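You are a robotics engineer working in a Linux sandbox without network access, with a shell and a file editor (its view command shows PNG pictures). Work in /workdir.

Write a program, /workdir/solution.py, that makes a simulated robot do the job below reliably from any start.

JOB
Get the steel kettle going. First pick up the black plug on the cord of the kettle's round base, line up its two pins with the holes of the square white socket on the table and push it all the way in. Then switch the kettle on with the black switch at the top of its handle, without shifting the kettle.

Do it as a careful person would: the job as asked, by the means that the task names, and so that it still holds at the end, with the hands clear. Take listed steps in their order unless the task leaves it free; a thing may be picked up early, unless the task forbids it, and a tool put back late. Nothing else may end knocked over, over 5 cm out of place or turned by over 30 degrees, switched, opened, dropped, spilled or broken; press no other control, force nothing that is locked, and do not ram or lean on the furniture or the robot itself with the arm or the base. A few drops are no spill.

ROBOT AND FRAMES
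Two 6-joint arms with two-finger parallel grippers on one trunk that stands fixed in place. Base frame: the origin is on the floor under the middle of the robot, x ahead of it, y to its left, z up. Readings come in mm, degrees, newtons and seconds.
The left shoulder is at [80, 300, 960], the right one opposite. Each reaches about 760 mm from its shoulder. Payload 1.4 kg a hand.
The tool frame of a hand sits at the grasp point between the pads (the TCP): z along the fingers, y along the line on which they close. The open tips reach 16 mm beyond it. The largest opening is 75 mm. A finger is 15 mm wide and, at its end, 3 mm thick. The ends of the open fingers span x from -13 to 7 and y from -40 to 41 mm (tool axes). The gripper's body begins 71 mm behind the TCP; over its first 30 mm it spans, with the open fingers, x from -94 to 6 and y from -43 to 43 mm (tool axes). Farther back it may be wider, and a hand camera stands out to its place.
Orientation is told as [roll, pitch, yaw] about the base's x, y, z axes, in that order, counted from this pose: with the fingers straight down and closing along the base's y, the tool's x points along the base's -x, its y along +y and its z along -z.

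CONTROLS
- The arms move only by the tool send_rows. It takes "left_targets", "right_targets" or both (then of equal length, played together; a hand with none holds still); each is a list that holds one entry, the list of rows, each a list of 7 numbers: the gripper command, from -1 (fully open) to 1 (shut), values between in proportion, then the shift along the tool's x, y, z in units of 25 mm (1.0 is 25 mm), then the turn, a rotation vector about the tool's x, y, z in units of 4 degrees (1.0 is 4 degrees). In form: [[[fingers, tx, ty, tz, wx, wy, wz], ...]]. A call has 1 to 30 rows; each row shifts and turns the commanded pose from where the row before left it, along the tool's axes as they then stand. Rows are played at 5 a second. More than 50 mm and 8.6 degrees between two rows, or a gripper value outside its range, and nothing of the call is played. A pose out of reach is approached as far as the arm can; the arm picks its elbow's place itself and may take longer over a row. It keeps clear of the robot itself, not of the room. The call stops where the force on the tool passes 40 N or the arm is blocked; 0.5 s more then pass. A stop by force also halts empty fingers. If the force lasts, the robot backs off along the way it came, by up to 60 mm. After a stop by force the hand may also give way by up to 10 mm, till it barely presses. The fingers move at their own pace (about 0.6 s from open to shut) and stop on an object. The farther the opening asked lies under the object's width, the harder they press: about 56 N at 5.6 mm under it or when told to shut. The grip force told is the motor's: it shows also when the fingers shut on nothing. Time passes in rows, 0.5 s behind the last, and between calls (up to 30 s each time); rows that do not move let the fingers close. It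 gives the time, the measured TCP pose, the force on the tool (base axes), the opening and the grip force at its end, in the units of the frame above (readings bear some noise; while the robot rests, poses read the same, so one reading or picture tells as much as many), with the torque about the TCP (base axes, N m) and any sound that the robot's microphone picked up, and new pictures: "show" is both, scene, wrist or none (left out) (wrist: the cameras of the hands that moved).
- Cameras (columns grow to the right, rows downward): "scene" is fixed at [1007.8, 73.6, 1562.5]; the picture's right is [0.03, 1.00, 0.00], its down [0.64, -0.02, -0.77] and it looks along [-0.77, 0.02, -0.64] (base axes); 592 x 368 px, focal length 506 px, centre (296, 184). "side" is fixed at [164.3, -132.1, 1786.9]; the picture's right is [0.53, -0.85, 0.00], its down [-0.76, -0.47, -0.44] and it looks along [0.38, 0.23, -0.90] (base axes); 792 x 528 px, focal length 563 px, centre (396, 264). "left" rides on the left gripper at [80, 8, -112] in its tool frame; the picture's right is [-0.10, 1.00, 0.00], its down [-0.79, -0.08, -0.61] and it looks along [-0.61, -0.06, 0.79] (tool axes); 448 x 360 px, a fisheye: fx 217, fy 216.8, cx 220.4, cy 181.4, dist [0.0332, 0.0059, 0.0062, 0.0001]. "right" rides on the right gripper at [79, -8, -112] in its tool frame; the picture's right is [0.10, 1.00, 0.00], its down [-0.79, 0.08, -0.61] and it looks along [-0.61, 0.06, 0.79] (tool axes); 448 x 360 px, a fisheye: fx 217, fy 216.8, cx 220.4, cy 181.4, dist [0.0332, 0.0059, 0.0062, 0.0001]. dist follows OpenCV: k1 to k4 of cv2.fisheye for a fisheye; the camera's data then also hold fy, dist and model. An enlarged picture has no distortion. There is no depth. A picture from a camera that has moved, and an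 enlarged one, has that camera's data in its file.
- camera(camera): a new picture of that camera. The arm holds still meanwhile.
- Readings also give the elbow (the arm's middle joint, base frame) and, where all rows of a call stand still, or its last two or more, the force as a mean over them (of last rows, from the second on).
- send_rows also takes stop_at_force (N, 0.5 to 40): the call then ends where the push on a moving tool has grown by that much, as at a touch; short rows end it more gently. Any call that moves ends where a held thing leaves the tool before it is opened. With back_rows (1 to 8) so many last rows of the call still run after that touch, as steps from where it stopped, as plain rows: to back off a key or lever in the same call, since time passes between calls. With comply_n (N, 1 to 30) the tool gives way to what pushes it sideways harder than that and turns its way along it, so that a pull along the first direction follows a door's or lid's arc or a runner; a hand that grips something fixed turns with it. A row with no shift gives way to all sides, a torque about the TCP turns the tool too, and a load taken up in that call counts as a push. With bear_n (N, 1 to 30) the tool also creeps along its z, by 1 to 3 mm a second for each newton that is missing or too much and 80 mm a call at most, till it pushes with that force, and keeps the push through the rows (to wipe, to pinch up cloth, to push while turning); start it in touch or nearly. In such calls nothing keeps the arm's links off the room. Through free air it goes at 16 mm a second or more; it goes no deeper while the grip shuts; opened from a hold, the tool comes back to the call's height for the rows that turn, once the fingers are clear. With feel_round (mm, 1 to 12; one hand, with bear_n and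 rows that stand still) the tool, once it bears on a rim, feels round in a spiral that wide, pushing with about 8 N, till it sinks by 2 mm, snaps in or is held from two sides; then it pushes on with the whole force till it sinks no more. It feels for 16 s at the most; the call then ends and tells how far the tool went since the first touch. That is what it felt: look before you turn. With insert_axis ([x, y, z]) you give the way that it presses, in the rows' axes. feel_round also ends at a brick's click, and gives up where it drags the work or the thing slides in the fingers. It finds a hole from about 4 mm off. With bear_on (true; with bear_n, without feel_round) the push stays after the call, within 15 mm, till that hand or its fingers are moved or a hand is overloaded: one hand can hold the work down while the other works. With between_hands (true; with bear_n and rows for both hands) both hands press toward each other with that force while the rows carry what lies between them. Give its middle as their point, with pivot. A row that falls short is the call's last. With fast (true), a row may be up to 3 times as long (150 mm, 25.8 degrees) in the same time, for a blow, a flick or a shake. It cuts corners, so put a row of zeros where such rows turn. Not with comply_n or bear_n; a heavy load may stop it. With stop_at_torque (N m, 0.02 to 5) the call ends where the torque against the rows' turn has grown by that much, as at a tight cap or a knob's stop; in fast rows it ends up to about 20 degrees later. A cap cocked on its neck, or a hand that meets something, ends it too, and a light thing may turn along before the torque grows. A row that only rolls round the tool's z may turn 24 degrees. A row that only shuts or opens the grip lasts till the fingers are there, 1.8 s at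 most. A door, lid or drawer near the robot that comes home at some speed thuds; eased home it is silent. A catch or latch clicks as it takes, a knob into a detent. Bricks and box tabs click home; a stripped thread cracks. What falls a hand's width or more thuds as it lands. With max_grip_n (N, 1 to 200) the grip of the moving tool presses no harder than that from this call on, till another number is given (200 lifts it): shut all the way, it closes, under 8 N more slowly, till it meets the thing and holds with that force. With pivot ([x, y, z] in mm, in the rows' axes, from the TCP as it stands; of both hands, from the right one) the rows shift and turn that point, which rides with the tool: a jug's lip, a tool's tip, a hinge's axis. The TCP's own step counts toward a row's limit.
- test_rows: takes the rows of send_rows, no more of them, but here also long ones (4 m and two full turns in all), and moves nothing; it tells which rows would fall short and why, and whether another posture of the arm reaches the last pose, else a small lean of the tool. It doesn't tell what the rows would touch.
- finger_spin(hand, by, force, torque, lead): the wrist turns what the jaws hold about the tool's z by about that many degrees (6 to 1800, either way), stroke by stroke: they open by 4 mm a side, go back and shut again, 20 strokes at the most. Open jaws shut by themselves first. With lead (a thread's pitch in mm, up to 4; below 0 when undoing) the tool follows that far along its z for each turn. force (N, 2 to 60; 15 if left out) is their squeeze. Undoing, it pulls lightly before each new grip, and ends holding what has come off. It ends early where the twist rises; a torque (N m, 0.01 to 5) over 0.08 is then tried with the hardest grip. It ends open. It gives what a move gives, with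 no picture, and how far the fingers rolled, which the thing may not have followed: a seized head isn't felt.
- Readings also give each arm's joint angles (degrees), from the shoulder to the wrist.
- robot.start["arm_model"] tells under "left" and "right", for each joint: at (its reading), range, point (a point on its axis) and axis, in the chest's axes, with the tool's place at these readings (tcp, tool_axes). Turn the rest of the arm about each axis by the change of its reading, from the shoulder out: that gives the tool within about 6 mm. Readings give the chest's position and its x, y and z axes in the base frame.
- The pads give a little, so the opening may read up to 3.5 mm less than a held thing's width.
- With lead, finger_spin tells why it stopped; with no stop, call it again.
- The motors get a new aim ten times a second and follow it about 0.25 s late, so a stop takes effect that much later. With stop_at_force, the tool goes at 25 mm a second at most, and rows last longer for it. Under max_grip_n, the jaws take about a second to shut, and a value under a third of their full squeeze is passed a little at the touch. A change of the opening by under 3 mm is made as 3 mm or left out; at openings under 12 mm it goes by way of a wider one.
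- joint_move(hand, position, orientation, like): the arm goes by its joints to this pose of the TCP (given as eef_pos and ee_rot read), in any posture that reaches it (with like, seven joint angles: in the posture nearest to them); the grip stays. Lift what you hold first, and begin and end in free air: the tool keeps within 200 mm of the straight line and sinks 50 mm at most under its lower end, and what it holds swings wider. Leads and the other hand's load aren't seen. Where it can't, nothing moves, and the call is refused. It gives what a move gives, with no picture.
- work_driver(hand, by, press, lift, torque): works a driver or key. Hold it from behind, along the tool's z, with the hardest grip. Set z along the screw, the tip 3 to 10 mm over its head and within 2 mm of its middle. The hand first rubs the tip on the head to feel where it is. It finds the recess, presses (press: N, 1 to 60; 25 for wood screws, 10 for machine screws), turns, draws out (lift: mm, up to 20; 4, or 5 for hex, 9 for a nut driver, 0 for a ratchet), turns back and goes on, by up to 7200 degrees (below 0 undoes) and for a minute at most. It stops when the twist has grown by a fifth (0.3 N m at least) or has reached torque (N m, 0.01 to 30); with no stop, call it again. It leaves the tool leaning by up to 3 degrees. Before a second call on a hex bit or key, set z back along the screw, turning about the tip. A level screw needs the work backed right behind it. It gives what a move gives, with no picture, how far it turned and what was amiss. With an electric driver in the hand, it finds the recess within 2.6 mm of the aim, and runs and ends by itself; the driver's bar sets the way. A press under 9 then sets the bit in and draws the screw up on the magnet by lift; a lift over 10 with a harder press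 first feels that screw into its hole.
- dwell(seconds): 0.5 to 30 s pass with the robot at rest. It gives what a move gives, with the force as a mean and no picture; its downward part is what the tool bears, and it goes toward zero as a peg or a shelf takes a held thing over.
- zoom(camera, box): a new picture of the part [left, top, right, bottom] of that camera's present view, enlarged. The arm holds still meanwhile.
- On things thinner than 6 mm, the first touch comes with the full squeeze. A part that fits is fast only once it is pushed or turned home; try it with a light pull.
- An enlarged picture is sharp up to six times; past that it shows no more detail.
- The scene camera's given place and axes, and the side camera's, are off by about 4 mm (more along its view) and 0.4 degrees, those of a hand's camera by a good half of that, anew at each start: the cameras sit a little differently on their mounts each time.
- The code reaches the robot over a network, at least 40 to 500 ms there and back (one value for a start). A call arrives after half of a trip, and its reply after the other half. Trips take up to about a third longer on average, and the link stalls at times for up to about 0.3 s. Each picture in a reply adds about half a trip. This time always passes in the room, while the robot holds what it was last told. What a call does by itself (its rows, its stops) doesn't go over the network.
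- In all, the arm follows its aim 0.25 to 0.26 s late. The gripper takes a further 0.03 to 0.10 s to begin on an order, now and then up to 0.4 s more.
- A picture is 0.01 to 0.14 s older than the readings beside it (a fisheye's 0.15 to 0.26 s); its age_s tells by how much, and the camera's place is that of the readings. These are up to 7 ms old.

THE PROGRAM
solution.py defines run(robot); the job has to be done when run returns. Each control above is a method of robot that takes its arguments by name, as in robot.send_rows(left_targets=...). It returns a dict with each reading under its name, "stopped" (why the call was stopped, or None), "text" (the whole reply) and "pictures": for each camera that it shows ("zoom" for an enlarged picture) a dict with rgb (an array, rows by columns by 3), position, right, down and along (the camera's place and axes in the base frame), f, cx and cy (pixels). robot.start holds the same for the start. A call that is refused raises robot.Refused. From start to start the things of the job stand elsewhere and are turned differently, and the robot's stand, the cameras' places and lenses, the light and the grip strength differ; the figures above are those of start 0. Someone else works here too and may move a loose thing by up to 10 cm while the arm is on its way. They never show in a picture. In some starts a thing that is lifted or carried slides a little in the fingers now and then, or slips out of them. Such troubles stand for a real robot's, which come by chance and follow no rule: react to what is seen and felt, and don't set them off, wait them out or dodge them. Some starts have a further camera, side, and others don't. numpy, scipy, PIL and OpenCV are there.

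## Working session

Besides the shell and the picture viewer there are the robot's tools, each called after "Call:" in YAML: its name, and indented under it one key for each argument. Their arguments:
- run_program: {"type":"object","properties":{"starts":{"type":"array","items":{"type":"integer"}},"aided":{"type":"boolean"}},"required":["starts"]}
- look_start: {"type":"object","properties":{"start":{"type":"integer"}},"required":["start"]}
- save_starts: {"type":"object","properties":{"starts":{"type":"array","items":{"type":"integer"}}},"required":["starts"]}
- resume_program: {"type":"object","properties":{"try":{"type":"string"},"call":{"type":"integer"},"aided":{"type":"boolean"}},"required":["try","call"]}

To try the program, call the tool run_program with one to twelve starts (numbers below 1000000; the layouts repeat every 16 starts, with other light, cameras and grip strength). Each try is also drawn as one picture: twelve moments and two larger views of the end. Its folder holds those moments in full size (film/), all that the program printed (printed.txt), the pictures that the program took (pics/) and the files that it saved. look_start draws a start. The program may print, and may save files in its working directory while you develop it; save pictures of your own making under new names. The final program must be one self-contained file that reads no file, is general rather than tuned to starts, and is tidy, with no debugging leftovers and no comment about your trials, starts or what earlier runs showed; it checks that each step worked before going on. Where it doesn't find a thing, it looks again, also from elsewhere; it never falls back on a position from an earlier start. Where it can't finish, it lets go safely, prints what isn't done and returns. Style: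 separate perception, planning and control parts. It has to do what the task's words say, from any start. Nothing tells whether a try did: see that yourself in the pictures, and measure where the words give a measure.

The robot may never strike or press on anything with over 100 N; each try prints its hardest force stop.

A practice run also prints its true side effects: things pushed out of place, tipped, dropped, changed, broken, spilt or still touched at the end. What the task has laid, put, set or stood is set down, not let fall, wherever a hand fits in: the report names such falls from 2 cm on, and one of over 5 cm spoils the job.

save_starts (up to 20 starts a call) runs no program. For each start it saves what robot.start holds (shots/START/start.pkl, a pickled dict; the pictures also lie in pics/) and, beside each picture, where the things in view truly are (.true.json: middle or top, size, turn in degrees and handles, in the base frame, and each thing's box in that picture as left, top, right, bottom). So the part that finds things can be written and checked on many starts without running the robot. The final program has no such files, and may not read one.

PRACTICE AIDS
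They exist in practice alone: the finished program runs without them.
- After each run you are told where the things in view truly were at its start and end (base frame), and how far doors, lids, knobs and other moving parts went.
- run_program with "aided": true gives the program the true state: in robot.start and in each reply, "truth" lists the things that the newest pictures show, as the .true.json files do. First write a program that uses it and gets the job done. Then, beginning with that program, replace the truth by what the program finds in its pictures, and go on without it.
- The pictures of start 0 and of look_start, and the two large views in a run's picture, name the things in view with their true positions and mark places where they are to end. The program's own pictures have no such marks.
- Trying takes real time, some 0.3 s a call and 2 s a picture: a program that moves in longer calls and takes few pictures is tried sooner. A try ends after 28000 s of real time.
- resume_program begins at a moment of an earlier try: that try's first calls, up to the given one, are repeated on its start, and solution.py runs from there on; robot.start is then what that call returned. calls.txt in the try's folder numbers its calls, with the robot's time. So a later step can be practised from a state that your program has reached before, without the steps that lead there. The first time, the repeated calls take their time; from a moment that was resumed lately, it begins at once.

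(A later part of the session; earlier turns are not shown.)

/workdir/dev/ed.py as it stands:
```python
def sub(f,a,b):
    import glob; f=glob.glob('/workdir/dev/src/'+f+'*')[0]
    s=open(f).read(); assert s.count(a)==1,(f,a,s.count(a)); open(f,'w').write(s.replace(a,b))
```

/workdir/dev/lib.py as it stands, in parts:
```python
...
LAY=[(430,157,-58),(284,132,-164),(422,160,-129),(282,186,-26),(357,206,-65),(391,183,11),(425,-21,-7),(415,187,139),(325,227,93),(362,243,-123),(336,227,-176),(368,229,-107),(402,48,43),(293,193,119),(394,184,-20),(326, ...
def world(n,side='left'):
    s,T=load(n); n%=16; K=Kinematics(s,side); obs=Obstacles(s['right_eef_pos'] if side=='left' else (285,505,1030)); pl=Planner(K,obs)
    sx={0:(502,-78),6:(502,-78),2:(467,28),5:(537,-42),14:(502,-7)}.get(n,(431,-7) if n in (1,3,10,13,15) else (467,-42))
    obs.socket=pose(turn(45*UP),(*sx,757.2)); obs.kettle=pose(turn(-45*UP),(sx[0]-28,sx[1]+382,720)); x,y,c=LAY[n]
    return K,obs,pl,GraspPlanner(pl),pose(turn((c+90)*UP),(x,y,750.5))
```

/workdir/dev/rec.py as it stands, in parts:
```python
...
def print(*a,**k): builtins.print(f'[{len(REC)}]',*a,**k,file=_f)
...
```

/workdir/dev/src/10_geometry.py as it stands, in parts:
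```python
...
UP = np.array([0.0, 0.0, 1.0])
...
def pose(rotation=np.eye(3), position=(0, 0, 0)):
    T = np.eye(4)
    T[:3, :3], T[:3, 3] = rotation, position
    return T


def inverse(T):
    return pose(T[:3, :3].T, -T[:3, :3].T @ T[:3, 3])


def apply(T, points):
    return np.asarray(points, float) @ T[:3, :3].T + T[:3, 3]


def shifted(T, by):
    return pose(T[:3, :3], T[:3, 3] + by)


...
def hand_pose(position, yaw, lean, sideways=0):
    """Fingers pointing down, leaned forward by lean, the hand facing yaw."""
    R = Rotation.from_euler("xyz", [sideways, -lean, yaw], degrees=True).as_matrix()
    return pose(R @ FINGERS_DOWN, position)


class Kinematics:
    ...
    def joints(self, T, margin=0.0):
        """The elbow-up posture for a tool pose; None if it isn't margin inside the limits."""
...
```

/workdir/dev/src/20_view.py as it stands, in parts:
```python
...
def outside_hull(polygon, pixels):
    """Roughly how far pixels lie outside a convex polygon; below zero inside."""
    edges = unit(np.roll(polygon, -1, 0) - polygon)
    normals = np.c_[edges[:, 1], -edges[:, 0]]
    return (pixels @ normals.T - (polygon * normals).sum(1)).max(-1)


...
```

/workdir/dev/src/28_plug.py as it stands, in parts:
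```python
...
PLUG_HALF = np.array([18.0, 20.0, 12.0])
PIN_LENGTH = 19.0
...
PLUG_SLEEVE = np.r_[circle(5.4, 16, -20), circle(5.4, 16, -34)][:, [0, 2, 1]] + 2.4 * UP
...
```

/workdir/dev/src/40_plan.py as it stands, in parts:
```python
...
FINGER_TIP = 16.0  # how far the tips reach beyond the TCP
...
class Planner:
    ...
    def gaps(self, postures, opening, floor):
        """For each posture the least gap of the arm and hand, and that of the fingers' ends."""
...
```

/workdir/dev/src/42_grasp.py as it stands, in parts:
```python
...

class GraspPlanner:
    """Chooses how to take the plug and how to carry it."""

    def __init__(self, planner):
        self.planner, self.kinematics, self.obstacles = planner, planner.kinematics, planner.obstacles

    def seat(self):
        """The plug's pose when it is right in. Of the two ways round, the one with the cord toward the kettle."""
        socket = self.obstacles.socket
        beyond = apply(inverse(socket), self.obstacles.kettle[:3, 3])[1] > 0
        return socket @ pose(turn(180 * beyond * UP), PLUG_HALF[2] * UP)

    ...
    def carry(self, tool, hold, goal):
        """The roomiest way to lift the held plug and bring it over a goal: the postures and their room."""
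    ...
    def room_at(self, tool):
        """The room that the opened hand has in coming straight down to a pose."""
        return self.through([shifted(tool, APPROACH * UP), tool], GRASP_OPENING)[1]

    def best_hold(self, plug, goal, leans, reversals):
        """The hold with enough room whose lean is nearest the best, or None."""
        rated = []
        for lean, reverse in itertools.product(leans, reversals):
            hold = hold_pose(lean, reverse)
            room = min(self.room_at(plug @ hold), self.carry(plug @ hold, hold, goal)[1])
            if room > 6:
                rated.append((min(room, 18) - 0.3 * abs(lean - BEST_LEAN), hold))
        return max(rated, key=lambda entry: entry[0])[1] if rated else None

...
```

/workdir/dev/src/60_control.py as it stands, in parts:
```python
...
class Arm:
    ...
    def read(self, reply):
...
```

View /workdir/out/a.png

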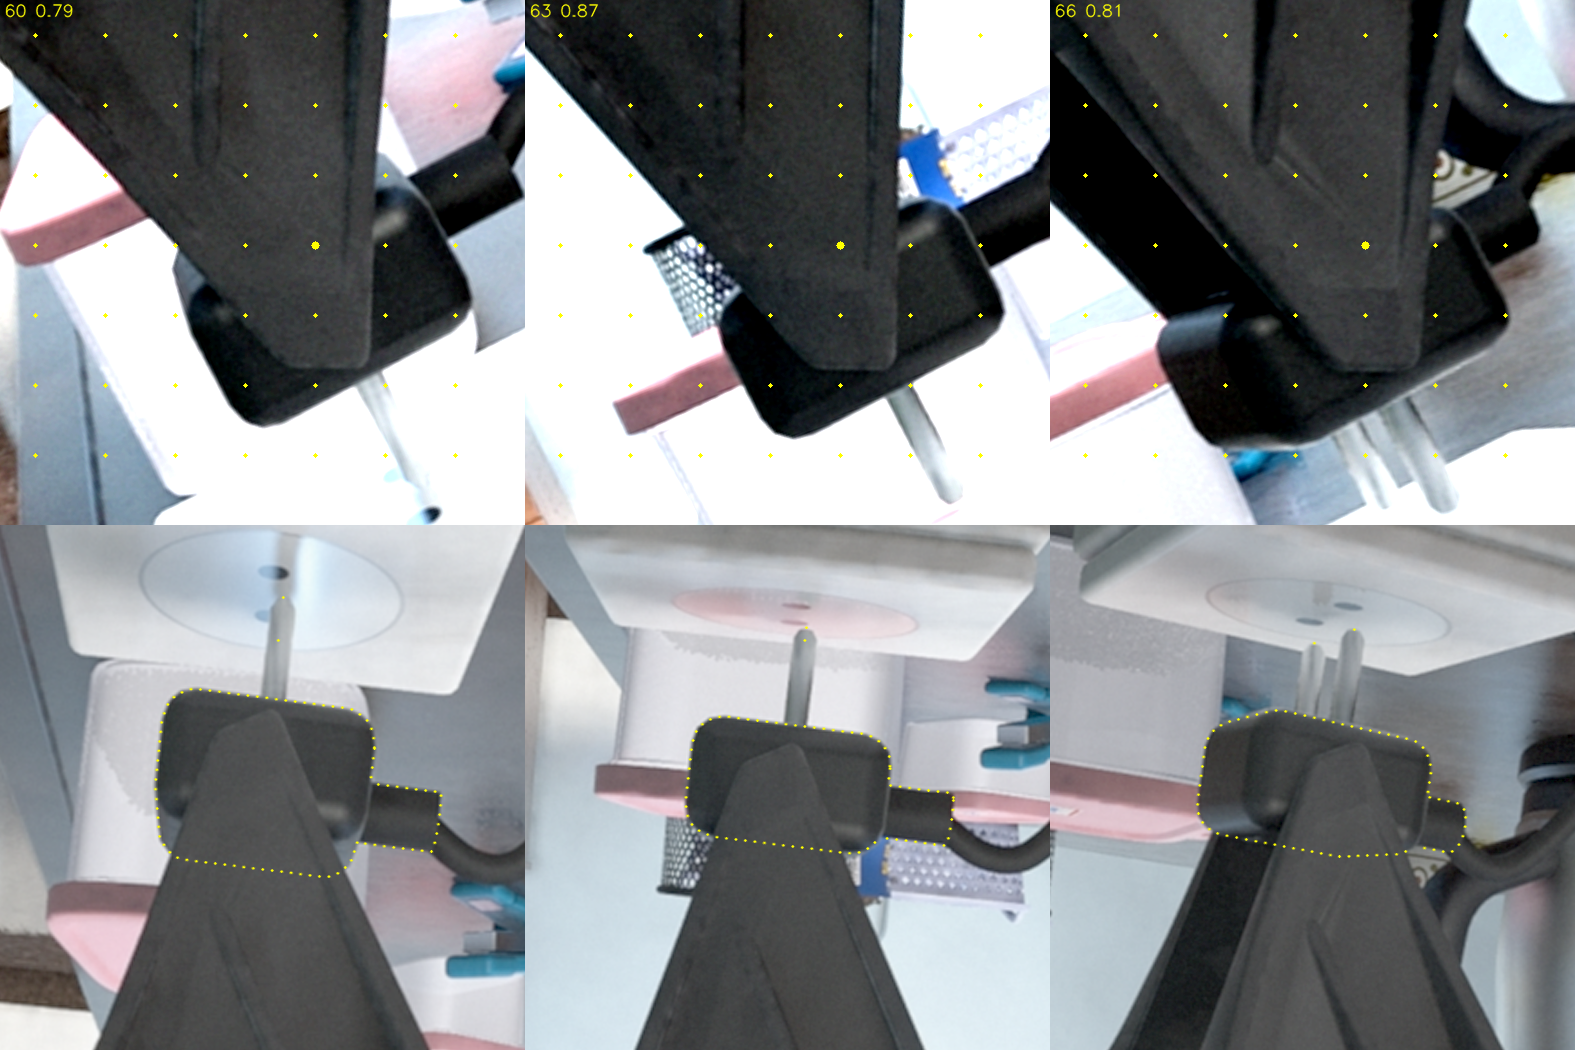

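```bash
cd /workdir/dev && python - <<'E'
from ed import sub
s=open('src/42_grasp.py').read()
a=s.index('PAD = '); b=s.index('class GraspPlanner')
s=s[:a]+'''FINGER = np.array([[7.0, -24], [7, FINGER_TIP], [-5, FINGER_TIP], [-41, -24]])  # its outline in the tool's x and z
PAD = np.array([-1.0, 0, 9.5])  # the middle of where the pads grip, in the tool frame
SLEEVE_ROOM = 7.8  # what a finger keeps from the sleeve's axis
GRASP_OPENING = 64.0
BEST_LEAN = 25.0
APPROACH = 50.0  # how far above its grasp the hand starts
STANDING = PLUG_HALF[2] + PIN_LENGTH  # the height of the plug's middle when it stands on its pins
CARRY_HEIGHT = STANDING + 28  # of the plug's middle over the socket

# Ways to grip the plug: the hand's turns about the pins, the width between the pads, and how much less safe it is.
Grip = collections.namedtuple("Grip", "yaws width handicap")
SIDES, CORNERS, ENDS = Grip((0, 180), 36, 0), Grip((-131, -49, 49, 131), 50, 15), Grip((-90, 90), 40, 30)
Grasp = collections.namedtuple("Grasp", "grip hold ready")


def hold_pose(grip, yaw, lean):
    """The tool in the plug's frame. Across the ends the pads move aside till they clear the cord's sleeve."""
    for aside in sorted(np.arange(-25, 25.1, 0.5), key=abs):
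        hold = hand_pose((aside, 0, 0), 90 + yaw, lean) @ pose(position=-PAD)
        sleeve = apply(inverse(hold), PLUG_SLEEVE.mean(0))
        if grip is not ENDS or outside_hull(FINGER, sleeve[::2]) > SLEEVE_ROOM:
            return hold


'''+s[b:]
a=s.index('    def best_hold')
s=s[:a]+'''    def best_grasp(self, plug, goal, ready):
        """The safest grasp that has room to bring the plug to a goal, or None."""
        rated = []
        for grip in (SIDES, CORNERS, ENDS):
            for yaw, lean in itertools.product(grip.yaws, range(-40, 46, 4)):
                hold = hold_pose(grip, yaw, lean)
                room = min(self.room_at(plug @ hold), self.room_at(goal @ hold))
                if room > 6:
                    room = min(room, self.carry(plug @ hold, hold, goal)[1])
                if room > 6:
                    rated.append((min(room, 18) - 0.3 * abs(lean - BEST_LEAN) - grip.handicap, Grasp(grip, hold, ready), yaw, lean, room))
        self.rated = rated  # DEV
        return max(rated, key=lambda entry: entry[0])[1] if rated else None

    def choose(self, plug):
        """A grasp that is ready for plugging in; failing that, one to turn the plug and set it down again."""
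        return self.best_grasp(plug, self.seat(), True)
'''
open('src/42_grasp.py','w').write(s)
E
cat > t.py <<'E'
from lib import *
import time,lib,sys
lib.JOINT_MARGIN=float(sys.argv[1])
for n in range(16):
    K,obs,pl,gp,P=world(n); t=time.time(); gp.choose(P); o=[]
    for yaw in (0,180,-131,-49,49,131,-90,90):
        L=[r for r in gp.rated if r[2]==yaw]
        if L: b=max(L,key=lambda r:r[0]); o.append(f'{yaw}: {L[0][3]}..{L[-1][3]} best {b[3]}/{b[4]:.0f}')
    print(n,LAY[n][2],' | '.join(o),f'{time.time()-t:.1f}')
E
python t.py 9; python t.py 6 | grep -E '^(0|3|4|5|6|14|15) '
```

```text
0 -58 -49: 36..36 best 36/15 0.4
1 -164 0: 4..4 best 4/14 | -49: 0..12 best 8/14 | 49: 0..20 best 20/14 | -90: -28..28 best 24/14 0.8
2 -129 0: 4..44 best 24/14 | -49: 0..44 best 24/14 | -90: -12..20 best 20/14 1.0
3 -26 90: -20..16 best 16/14 0.7
4 -65 -49: 20..44 best 24/14 0.5
5 11  0.3
6 -7  0.3
7 139 49: 40..44 best 44/10 0.4
8 93 0: 16..24 best 16/14 | 49: 16..44 best 28/13 0.5
9 -123 0: 36..44 best 40/15 0.4
10 -176 0: 32..32 best 32/8 | -49: 0..24 best 8/14 | 49: 20..44 best 24/14 | -90: -28..0 best 0/12 0.6
11 -107 0: 36..44 best 40/15 | -49: 44..44 best 44/8 0.4
12 43 0: 16..28 best 24/14 | 49: 16..44 best 24/14 0.4
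13 119 0: 4..44 best 24/14 | -49: 0..8 best 8/14 | 49: 0..8 best 4/14 | 90: 4..16 best 16/14 0.6
14 -20  0.3
15 -45 90: -12..28 best 24/14 0.8
0 -58 -49: 36..40 best 36/15 0.4
3 -26 90: -20..16 best 16/14 0.9
4 -65 -49: 20..44 best 24/14 0.6
5 11  0.4
6 -7 49: 32..32 best 32/15 0.4
14 -20  0.5
15 -45 90: -16..32 best 24/14 1.0
```

```bash
cd /workdir/dev && cat > t.py <<'E'
from lib import *
for n,grip,yaw in ((5,CORNERS,49),(6,CORNERS,49),(0,CORNERS,-49),(14,ENDS,90),(14,ENDS,-90),(7,SIDES,0),(7,CORNERS,-49)):
    K,obs,pl,gp,P=world(n); print(n,yaw)
    for lean in (range(-20,21,10) if grip is ENDS or n==7 else range(20,51,10)):
        H=hold_pose(grip,yaw,lean); o=''
        for T in (P,shifted(gp.seat(),19*UP),shifted(gp.seat(),47*UP)):
            q=K.joints(T@H,-20); o+='   --' if q is None else f'   el {q[2]:4.0f} p {q[3]:4.0f} r {q[5]:5.0f} g {pl.gaps(q,64,720)[0][0]:3.0f}'
        print('  ',lean,o)
fore=K.points[3]-K.points[2]; print(90-np.degrees(np.arctan2(fore[0],fore[2])),K.points,K.home_tool[:3,3])
E
python t.py
```

```text
5 49
   20    el  110 p   39 r  -105 g -29   --   --
   30    el  106 p   45 r  -111 g -45   el   38 p   49 r    39 g  57   el   32 p   55 r    39 g  85
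   40    el  100 p   53 r  -119 g -55   el   61 p   28 r    38 g  53   el   59 p   33 r    38 g  81
   50    el   92 p   64 r  -128 g -60   el   75 p   10 r    35 g  48   el   74 p   14 r    35 g  75
6 49
   20    el   60 p   61 r  -100 g  24   --   --
   30    el   54 p   67 r  -104 g  20   el   38 p   51 r    44 g  45   el   32 p   57 r    44 g  45
   40    el   44 p   77 r  -110 g  16   el   59 p   32 r    43 g  44   el   57 p   36 r    43 g  44
   50    el   18 p   96 r  -118 g  11   el   73 p   15 r    40 g  44   el   72 p   19 r    40 g  44
0 -49
   20    el   98 p   42 r    97 g  14   --   --
   30    el   94 p   47 r   103 g  33   --   --
   40    el   90 p   53 r   110 g  49   el   48 p   43 r   -53 g  53   el   45 p   48 r   -53 g  81
   50    el   83 p   63 r   118 g  21   el   62 p   28 r   -51 g  48   el   60 p   32 r   -51 g  75
14 90
   -20    el  106 p   37 r   -71 g  44   --   --
   -10    el  109 p   34 r   -77 g  54   --   --
   0    el  111 p   33 r   -81 g  41   --   --
   10    el  112 p   32 r   -86 g  16   --   --
   20    el  111 p   36 r   -97 g -38   --   --
14 -90
   -20    el  104 p   39 r    70 g -30   el   25 p   77 r   -88 g  31   --
   -10    el  108 p   35 r    75 g -14   el   24 p   78 r   -91 g  53   --
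   0    el  111 p   33 r    80 g   5   --   --
   10    el  112 p   32 r    85 g  26   --   --
   20    el  111 p   35 r    96 g  60   --   --
7 0
   -20    el   62 p   72 r   -17 g  33   --   --
   -10    el   80 p   56 r   -19 g  27   --   --
   0    el   94 p   41 r   -21 g  18   --   --
   10    el  107 p   26 r   -22 g  10   --   --
   20    el  119 p   11 r   -23 g   2   el   61 p   42 r    -5 g  60   el   58 p   46 r    -5 g  73
7 -49
   -20    el   89 p   50 r   -57 g  34   --   --
   -10    el   96 p   43 r   -62 g   5   --   --
   0    el  102 p   37 r   -66 g -22   --   --
   10    el  107 p   32 r   -70 g -46   --   --
   20    el  111 p   28 r   -74 g -63   el   49 p   56 r   -54 g  60   el   45 p   61 r   -54 g  88
13.763627694470287 [[  60.1   299.9   919.2 ]
 [  80.1   299.92  960.1 ]
 [  80.12  299.92 1224.07]
 [ 325.15  299.87 1284.09]
 [ 364.58  299.9  1210.09]
 [ 325.1   299.94 1174.79]] [ 281.13  299.89 1043.81]
```

```bash
cd /workdir/dev; ls -la . src; wc -l src/*; cat build.sh; cat src/10_geometry.py src/20_view.py
```

```text
.:
total 1236
drwxr-xr-x 3 agent agent    4096 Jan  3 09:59 .
drwxr-xr-x 8 agent agent    4096 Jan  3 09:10 ..
-rw-r--r-- 1 agent agent    3804 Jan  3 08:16 base0.py
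-rwxr-xr-x 1 agent agent     236 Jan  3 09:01 build.sh
-rw-r--r-- 1 agent agent 1134312 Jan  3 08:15 cal0.pkl
-rw-r--r-- 1 agent agent    1235 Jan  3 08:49 common.py
-rw-r--r-- 1 agent agent    1126 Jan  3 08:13 e1.py
-rw-r--r-- 1 agent agent    1396 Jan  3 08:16 e2.py
-rw-r--r-- 1 agent agent    5790 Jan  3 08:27 e3.py
-rw-r--r-- 1 agent agent    6986 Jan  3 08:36 e4.py
-rw-r--r-- 1 agent agent    1088 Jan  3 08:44 e5.py
-rw-r--r-- 1 agent agent    3212 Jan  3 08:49 e6.py
-rw-r--r-- 1 agent agent     170 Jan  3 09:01 ed.py
-rw-r--r-- 1 agent agent     507 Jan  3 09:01 fits.py
-rw-r--r-- 1 agent agent    1381 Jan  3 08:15 kin0.py
-rw-r--r-- 1 agent agent     574 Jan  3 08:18 kin1.py
-rwxr-xr-x 1 agent agent     386 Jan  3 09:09 lg.sh
-rw-r--r-- 1 agent agent    4240 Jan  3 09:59 lib.py
-rw-r--r-- 1 agent agent    1373 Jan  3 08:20 mock.py
-rw-r--r-- 1 agent agent    2072 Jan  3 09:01 rec.py
-rw-r--r-- 1 agent agent     439 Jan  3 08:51 sheet.py
-rw-r--r-- 1 agent agent    1285 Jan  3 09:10 sm.py
-rw-r--r-- 1 agent agent    5221 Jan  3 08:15 sockfit0.py
drwxr-xr-x 2 agent agent    4096 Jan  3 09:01 src
-rw-r--r-- 1 agent agent     814 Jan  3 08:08 survey.py
-rw-r--r-- 1 agent agent     653 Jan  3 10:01 t.py
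-rw-r--r-- 1 agent agent    2405 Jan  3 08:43 t2.py
-rw-r--r-- 1 agent agent    1115 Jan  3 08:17 v1.py
-rw-r--r-- 1 agent agent    1167 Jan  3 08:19 v2.py

src:
total 104
drwxr-xr-x 2 agent agent 4096 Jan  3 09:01 .
drwxr-xr-x 3 agent agent 4096 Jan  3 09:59 ..
-rw-r--r-- 1 agent agent 5717 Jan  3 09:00 10_geometry.py
-rw-r--r-- 1 agent agent 8415 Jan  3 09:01 20_view.py
-rw-r--r-- 1 agent agent 5619 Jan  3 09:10 22_socket.py
-rw-r--r-- 1 agent agent 2172 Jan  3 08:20 24_calib.py
-rw-r--r-- 1 agent agent 2732 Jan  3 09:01 26_kettle.py
-rw-r--r-- 1 agent agent 5460 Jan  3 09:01 28_plug.py
-rw-r--r-- 1 agent agent 7664 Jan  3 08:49 40_plan.py
-rw-r--r-- 1 agent agent 4661 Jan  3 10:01 42_grasp.py
-rw-r--r-- 1 agent agent 7668 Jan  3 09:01 60_control.py
-rw-r--r-- 1 agent agent 8230 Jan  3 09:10 70_scout.py
-rw-r--r-- 1 agent agent 8571 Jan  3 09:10 72_plugger.py
-rw-r--r-- 1 agent agent 3208 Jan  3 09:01 74_switch.py
  153 src/10_geometry.py
  182 src/20_view.py
  115 src/22_socket.py
   49 src/24_calib.py
   54 src/26_kettle.py
  105 src/28_plug.py
  156 src/40_plan.py
   85 src/42_grasp.py
  155 src/60_control.py
  160 src/70_scout.py
  199 src/72_plugger.py
   77 src/74_switch.py
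 1490 total
#!/bin/bash
cd /workdir/dev
if [ "$1" = final ]; then cat src/*.py | grep -v '# DEV$' > ../solution.py; else cat src/*.py $1 rec.py > ../solution.py; fi
python -m py_compile ../solution.py && wc -l ../solution.py; rm -rf ../__pycache__
"""Plug the kettle's cord into the table socket, then press the kettle's switch.

Lengths are in mm, angles in degrees, poses are 4x4 matrices in the base frame.
The file has five parts: geometry, perception, planning, control and the job itself.
"""
import collections
import itertools

import cv2
import numpy as np
from scipy import ndimage
from scipy.optimize import least_squares
from scipy.spatial.transform import Rotation

# ======================================================================================
# Geometry
# ======================================================================================

UP = np.array([0.0, 0.0, 1.0])
FINGERS_DOWN = np.diag([-1.0, 1.0, -1.0])


def pose(rotation=np.eye(3), position=(0, 0, 0)):
    T = np.eye(4)
    T[:3, :3], T[:3, 3] = rotation, position
    return T


def inverse(T):
    return pose(T[:3, :3].T, -T[:3, :3].T @ T[:3, 3])


def apply(T, points):
    return np.asarray(points, float) @ T[:3, :3].T + T[:3, 3]


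def shifted(T, by):
    return pose(T[:3, :3], T[:3, 3] + by)


def turn(vector):
    return Rotation.from_rotvec(vector, degrees=True).as_matrix()


def turn_vector(rotation):
    return Rotation.from_matrix(rotation).as_rotvec(degrees=True)


def motion(six):
    """The pose of a shift (first three numbers) and a rotation vector (last three)."""
    return pose(turn(six[3:6]), six[:3])


def motion_vector(T):
    return np.r_[T[:3, 3], turn_vector(T[:3, :3])]


def unit(vectors):
    return vectors / (np.linalg.norm(vectors, axis=-1, keepdims=True) + 1e-12)


def heading(vector):
    return np.degrees(np.arctan2(vector[1], vector[0]))


def direction(angle):
    a = np.radians(angle)
    return np.stack([np.cos(a), np.sin(a), np.zeros_like(a)], -1)


def wrap(angle):
    return (angle + 180) % 360 - 180


def angle_between(a, b):
    return np.degrees(np.arccos(np.clip(unit(a) @ unit(b), -1, 1)))


def hand_pose(position, yaw, lean, sideways=0):
    """Fingers pointing down, leaned forward by lean, the hand facing yaw."""
    R = Rotation.from_euler("xyz", [sideways, -lean, yaw], degrees=True).as_matrix()
    return pose(R @ FINGERS_DOWN, position)


class Kinematics:
    """Forward and inverse kinematics of one arm, built from the robot's arm model."""

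    HOME = np.array([0.0, 0, 90, 90, 90, 0])  # upper arm upright, fingers straight down

    def __init__(self, start, side):
        model = start["arm_model"][side]
        real = [i for i, axis in enumerate(model["axis"]) if any(axis)]
        T = pose(np.array(start["chest axes"]).T, start["chest position"])
        points, axes = [], []
        for i, home in zip(real, self.HOME):
            point, axis = np.array(model["point"][i]), np.array(model["axis"][i])
            points.append(apply(T, point))
            axes.append(np.round(T[:3, :3] @ axis))
            R = turn(axis * (home - model["at"][i]))
            T = T @ pose(R, point - R @ point)
        self.points, self.axes = np.array(points), np.array(axes)
        self.limits = np.array(model["range"])[real]
        self.home_tool = pose(FINGERS_DOWN, apply(T, model["tcp"]))
        self.home_wrist = np.r_[self.points[5, :2], self.points[4, 2]]

    def links(self, q):
        """How each of the six links has moved from HOME; q may be a stack of postures."""
        q = np.radians(q - self.HOME)
        T, moved = np.eye(4), []
        for i, (point, axis) in enumerate(zip(self.points, self.axes)):
            K = np.cross(np.eye(3), axis)
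            a = q[..., i, None, None]
            R = np.eye(3) + np.sin(a) * K + (1 - np.cos(a)) * K @ K
            step = np.zeros(q.shape[:-1] + (4, 4))
            step[..., :3, :3], step[..., :3, 3], step[..., 3, 3] = R, point - R @ point, 1
            T = T @ step
            moved.append(T)
        return moved

    def tool(self, q):
        return self.links(q)[-1] @ self.home_tool

    def jacobian(self, q, point):
        """Shift (mm) of a point on the tool, and the tool's turn, per radian of each joint."""
        columns = []
        for T, origin, axis in zip(self.links(q), self.points, self.axes):
            axis = T[:3, :3] @ axis
            columns.append(np.r_[np.cross(axis, point - apply(T, origin)), axis])
        return np.array(columns).T

    def joints(self, T, margin=0.0):
        """The elbow-up posture for a tool pose; None if it isn't margin inside the limits."""
        base, shoulder, elbow, hinge = self.points[:4]
        wrist = apply(T @ inverse(self.home_tool), self.home_wrist) - base
        swing = heading(wrist)
        unswing = turn(-swing * UP)
        rest = Rotation.from_matrix(unswing @ T[:3, :3] @ FINGERS_DOWN)
        pitch, tilt, roll = rest.as_euler("YXZ", degrees=True)
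        reach = unswing @ wrist + base - shoulder - turn([0, pitch, 0]) @ (self.home_wrist - hinge)
        upper, fore = elbow - shoulder, hinge - elbow
        a, b, c = (np.hypot(v[0], v[2]) for v in (upper, fore, reach))
        if not abs(a - b) < c < a + b:
            return None
        lift = np.degrees(np.arctan2(reach[0], reach[2]) - np.arccos((a * a + c * c - b * b) / (2 * a * c)))
        bend = np.degrees(np.arccos((c * c - a * a - b * b) / (2 * a * b)) - np.arctan2(fore[0], fore[2]))
        q = self.HOME + np.array([swing, lift, bend, pitch - lift - bend, tilt, roll]) * self.axes.sum(1)
        return q if self.room(q) >= margin else None

    def room(self, q):
        """Degrees left to the nearest joint limit or to a straight elbow."""
        fore = self.points[3] - self.points[2]
        straight = self.HOME[2] - np.degrees(np.arctan2(fore[0], fore[2]))
        return min(np.min(q - self.limits[:, 0]), np.min(self.limits[:, 1] - q), (q[2] - straight) / 2)


# ======================================================================================
# Perception
# ======================================================================================

class View:
    """A picture with its lens and the camera's pose (x right, y down, z along the view)."""

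    def __init__(self, picture):
        self.rgb = picture["rgb"]
        self.size = np.array(self.rgb.shape[1::-1])
        self.focal = np.array([picture["f"], picture.get("fy", picture["f"])])
        self.centre = np.array([picture["cx"], picture["cy"]])
        self.fisheye = picture["dist"] if picture.get("model") == "fisheye" else None
        axes = np.c_[picture["right"], picture["down"], picture["along"]]
        self.pose = pose(Rotation.from_matrix(axes).as_matrix(), picture["position"])
        self.joints = None  # the arm's joint readings, for a hand camera

    @property
    def position(self):
        return self.pose[:3, 3]

    def project(self, points, camera=None):
        local = apply(inverse(self.pose if camera is None else camera), points)
        across, depth = local[..., :2], local[..., 2:]
        if self.fisheye is None:
            return self.centre + self.focal * across / np.maximum(depth, 1e-3)
        angle = np.arctan2(np.linalg.norm(across, axis=-1, keepdims=True), depth)
        radius = angle * np.polyval([*self.fisheye[::-1], 1], angle ** 2)
        return self.centre + self.focal * unit(across) * radius

    def rays(self, pixels):
        flat = (np.asarray(pixels, float) - self.centre) / self.focal
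        radius = np.linalg.norm(flat, axis=-1, keepdims=True)
        if self.fisheye is None:
            angle = np.arctan(radius)
        else:
            angles = np.linspace(0, 1.7, 400)
            angle = np.interp(radius, angles * np.polyval([*self.fisheye[::-1], 1], angles ** 2), angles)
        return np.concatenate([unit(flat) * np.sin(angle), np.cos(angle)], -1) @ self.pose[:3, :3].T

    def on_level(self, pixels, height):
        """Where the rays of these pixels meet a level plane."""
        rays = self.rays(pixels)
        return self.position + rays * (height - self.position[2]) / np.minimum(rays[..., 2:], -1e-3)

    def shows(self, pixels, border=1):
        inside = ((pixels > border) & (pixels < self.size - border)).all(-1)
        if self.fisheye is not None:
            inside &= np.linalg.norm((pixels - self.centre) / self.focal, axis=-1) < 1.1
        return inside

    def scale(self, point):
        """Pixels per mm at a point."""
        return self.focal[0] / np.linalg.norm(point - self.position)

    def grey(self, blur):
        return cv2.GaussianBlur(self.rgb.astype(np.float32).mean(2), (0, 0), blur)

    def tones(self, blur):
        """Brightness and two tints; the tints part a black thing from dark wood."""
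        red, green, blue = cv2.split(cv2.GaussianBlur(self.rgb.astype(np.float32), (0, 0), blur))
        return np.dstack([(red + green + blue) / 3 + 15, 1.5 * (red - green), 1.5 * (green - blue)])


class Edges:
    """The edges of a view, with faint ones counting nearly as much as strong ones."""

    def __init__(self, view, blur, smear, faint):
        tones = view.tones(blur)
        down, right = np.gradient(tones, axis=(0, 1))
        steps = ((right + 1j * down) ** 2).sum(2) * 2 * np.pi * (blur / tones[..., 0]) ** 2
        strongest = ndimage.maximum_filter(np.abs(steps), int(2 * blur) | 1)
        self.view = view
        self.field = ndimage.gaussian_filter((steps / (strongest + faint ** 2)).astype(np.complex64), smear)

    def support(self, pixels, normals):
        """Near 1 where an edge has the given normal, near -1 where one runs across, else 0."""
        column, row = np.moveaxis(np.clip(pixels, 0, self.view.size - 1).astype(int), -1, 0)
        return (self.field[row, column] * (normals[..., 0] - 1j * normals[..., 1]) ** 2).real * self.view.shows(pixels)


def sample(image, pixels):
    """Bilinear values of an image, with one or more channels, at pixel positions."""
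    at = [pixels[..., 1] - 0.5, pixels[..., 0] - 0.5]
    if image.ndim == 2:
        return ndimage.map_coordinates(image, at, order=1, mode="nearest")
    return np.stack([sample(image[..., c], pixels) for c in range(image.shape[2])], -1)


def rounded_box(half, radius, middle=(0, 0, 0), steps=5):
    """Points on the corners of a box with rounded edges; their hull is the box."""
    a, b = (g.ravel() for g in np.meshgrid(*[np.linspace(0, np.pi / 2, steps)] * 2))
    octant = np.c_[np.cos(a) * np.cos(b), np.sin(a) * np.cos(b), np.sin(b)]
    corner = np.array(half) - radius + radius * np.unique(octant.round(6), axis=0)
    return np.concatenate([corner * s for s in itertools.product((-1, 1), repeat=3)]) + middle


def circle(radius, count, height=0.0):
    return radius * direction(np.arange(count) * 360 / count) + height * UP


def level_grid(half, step):
    """A square of level shifts round the origin."""
    marks = np.arange(-(half // step), half // step + 1) * float(step)
    return np.array([(x, y, 0) for x in marks for y in marks])


def best_apart(points, scores, spacing, count):
    """The indices of the highest scores whose points lie at least spacing apart."""
    scores, chosen = scores.astype(float), []
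    while len(chosen) < count and np.isfinite(scores).any():
        chosen.append(scores.argmax())
        scores[np.linalg.norm(points - points[chosen[-1]], axis=1) < spacing] = -np.inf
    return chosen


def hull(pixels):
    return cv2.convexHull(pixels.astype(np.float32), returnPoints=False).ravel()


def outside_hull(polygon, pixels):
    """Roughly how far pixels lie outside a convex polygon; below zero inside."""
    edges = unit(np.roll(polygon, -1, 0) - polygon)
    normals = np.c_[edges[:, 1], -edges[:, 0]]
    return (pixels @ normals.T - (polygon * normals).sum(1)).max(-1)


def outline(view, T, parts, spacing):
    """The silhouette of convex parts at pose T: model points, outward picture normals, part numbers."""
    pixels = [view.project(apply(T, part)) for part in parts]
    corners = [hull(p) for p in pixels]
    points, normals, owners = [], [], []
    for k, (part, uv, i) in enumerate(zip(parts, pixels, corners)):
        j = np.roll(i, -1)
        edges = uv[j] - uv[i]
        run = np.r_[0, np.cumsum(np.linalg.norm(edges, axis=1))]
        at = np.arange(0, run[-1], max(spacing, run[-1] / 400))
        e = np.searchsorted(run, at, "right") - 1
        t = ((at - run[e]) / (run[e + 1] - run[e]))[:, None]
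        free = np.ones(len(at), bool)
        for other in range(len(parts)):
            if other != k:
                free &= outside_hull(pixels[other][corners[other]], uv[i[e]] + t * edges[e]) > 1
        points.append((part[i[e]] * (1 - t) + part[j[e]] * t)[free])
        normals.append(unit(np.c_[edges[e, 1], -edges[e, 0]])[free])
        owners.append(np.full(free.sum(), k))
    return np.concatenate(points), np.concatenate(normals), np.concatenate(owners)


def profiles(image, pixels, normals, reach):
    """Image values along the normals, in half pixels: the offsets and one row for each pixel."""
    offsets = np.arange(-round(2 * reach), round(2 * reach) + 1) / 2
    return offsets, sample(image, pixels[:, None] + offsets[None, :, None] * normals[:, None])


def peaks(offsets, response):
    """The offset and height of each row's highest point, to a fraction of a step."""
    k = np.clip(response.argmax(1), 1, len(offsets) - 2)
    before, top, after = (response[np.arange(len(k)), k + d] for d in (-1, 0, 1))
    fraction = np.clip((after - before) / (2 * (2 * top - before - after) + 1e-9), -1, 1)
    return offsets[k] + fraction * (offsets[1] - offsets[0]), top


def adjust(T, residuals, tolerance, prior=None, rounds=3):
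    """Robust least squares for a pose. residuals and prior map a pose to misfits."""
    nudges = [motion(0.01 * e) for e in np.eye(6)]

    def linearised(function):
        r = function(T)
        return r, np.array([function(T @ nudge) - r for nudge in nudges]).T / 0.01

    for _ in range(rounds):
        r, J = linearised(residuals)
        weight = 1 / (tolerance ** 2 + r ** 2)
        H, g = J.T @ (J * weight[:, None]) + 1e-4 * np.eye(6), J.T @ (weight * r)
        if prior is not None:
            r, J = linearised(prior)
            H, g = H + J.T @ J, g + J.T @ r
        T = T @ motion(-np.linalg.solve(H, g))
    return T
```

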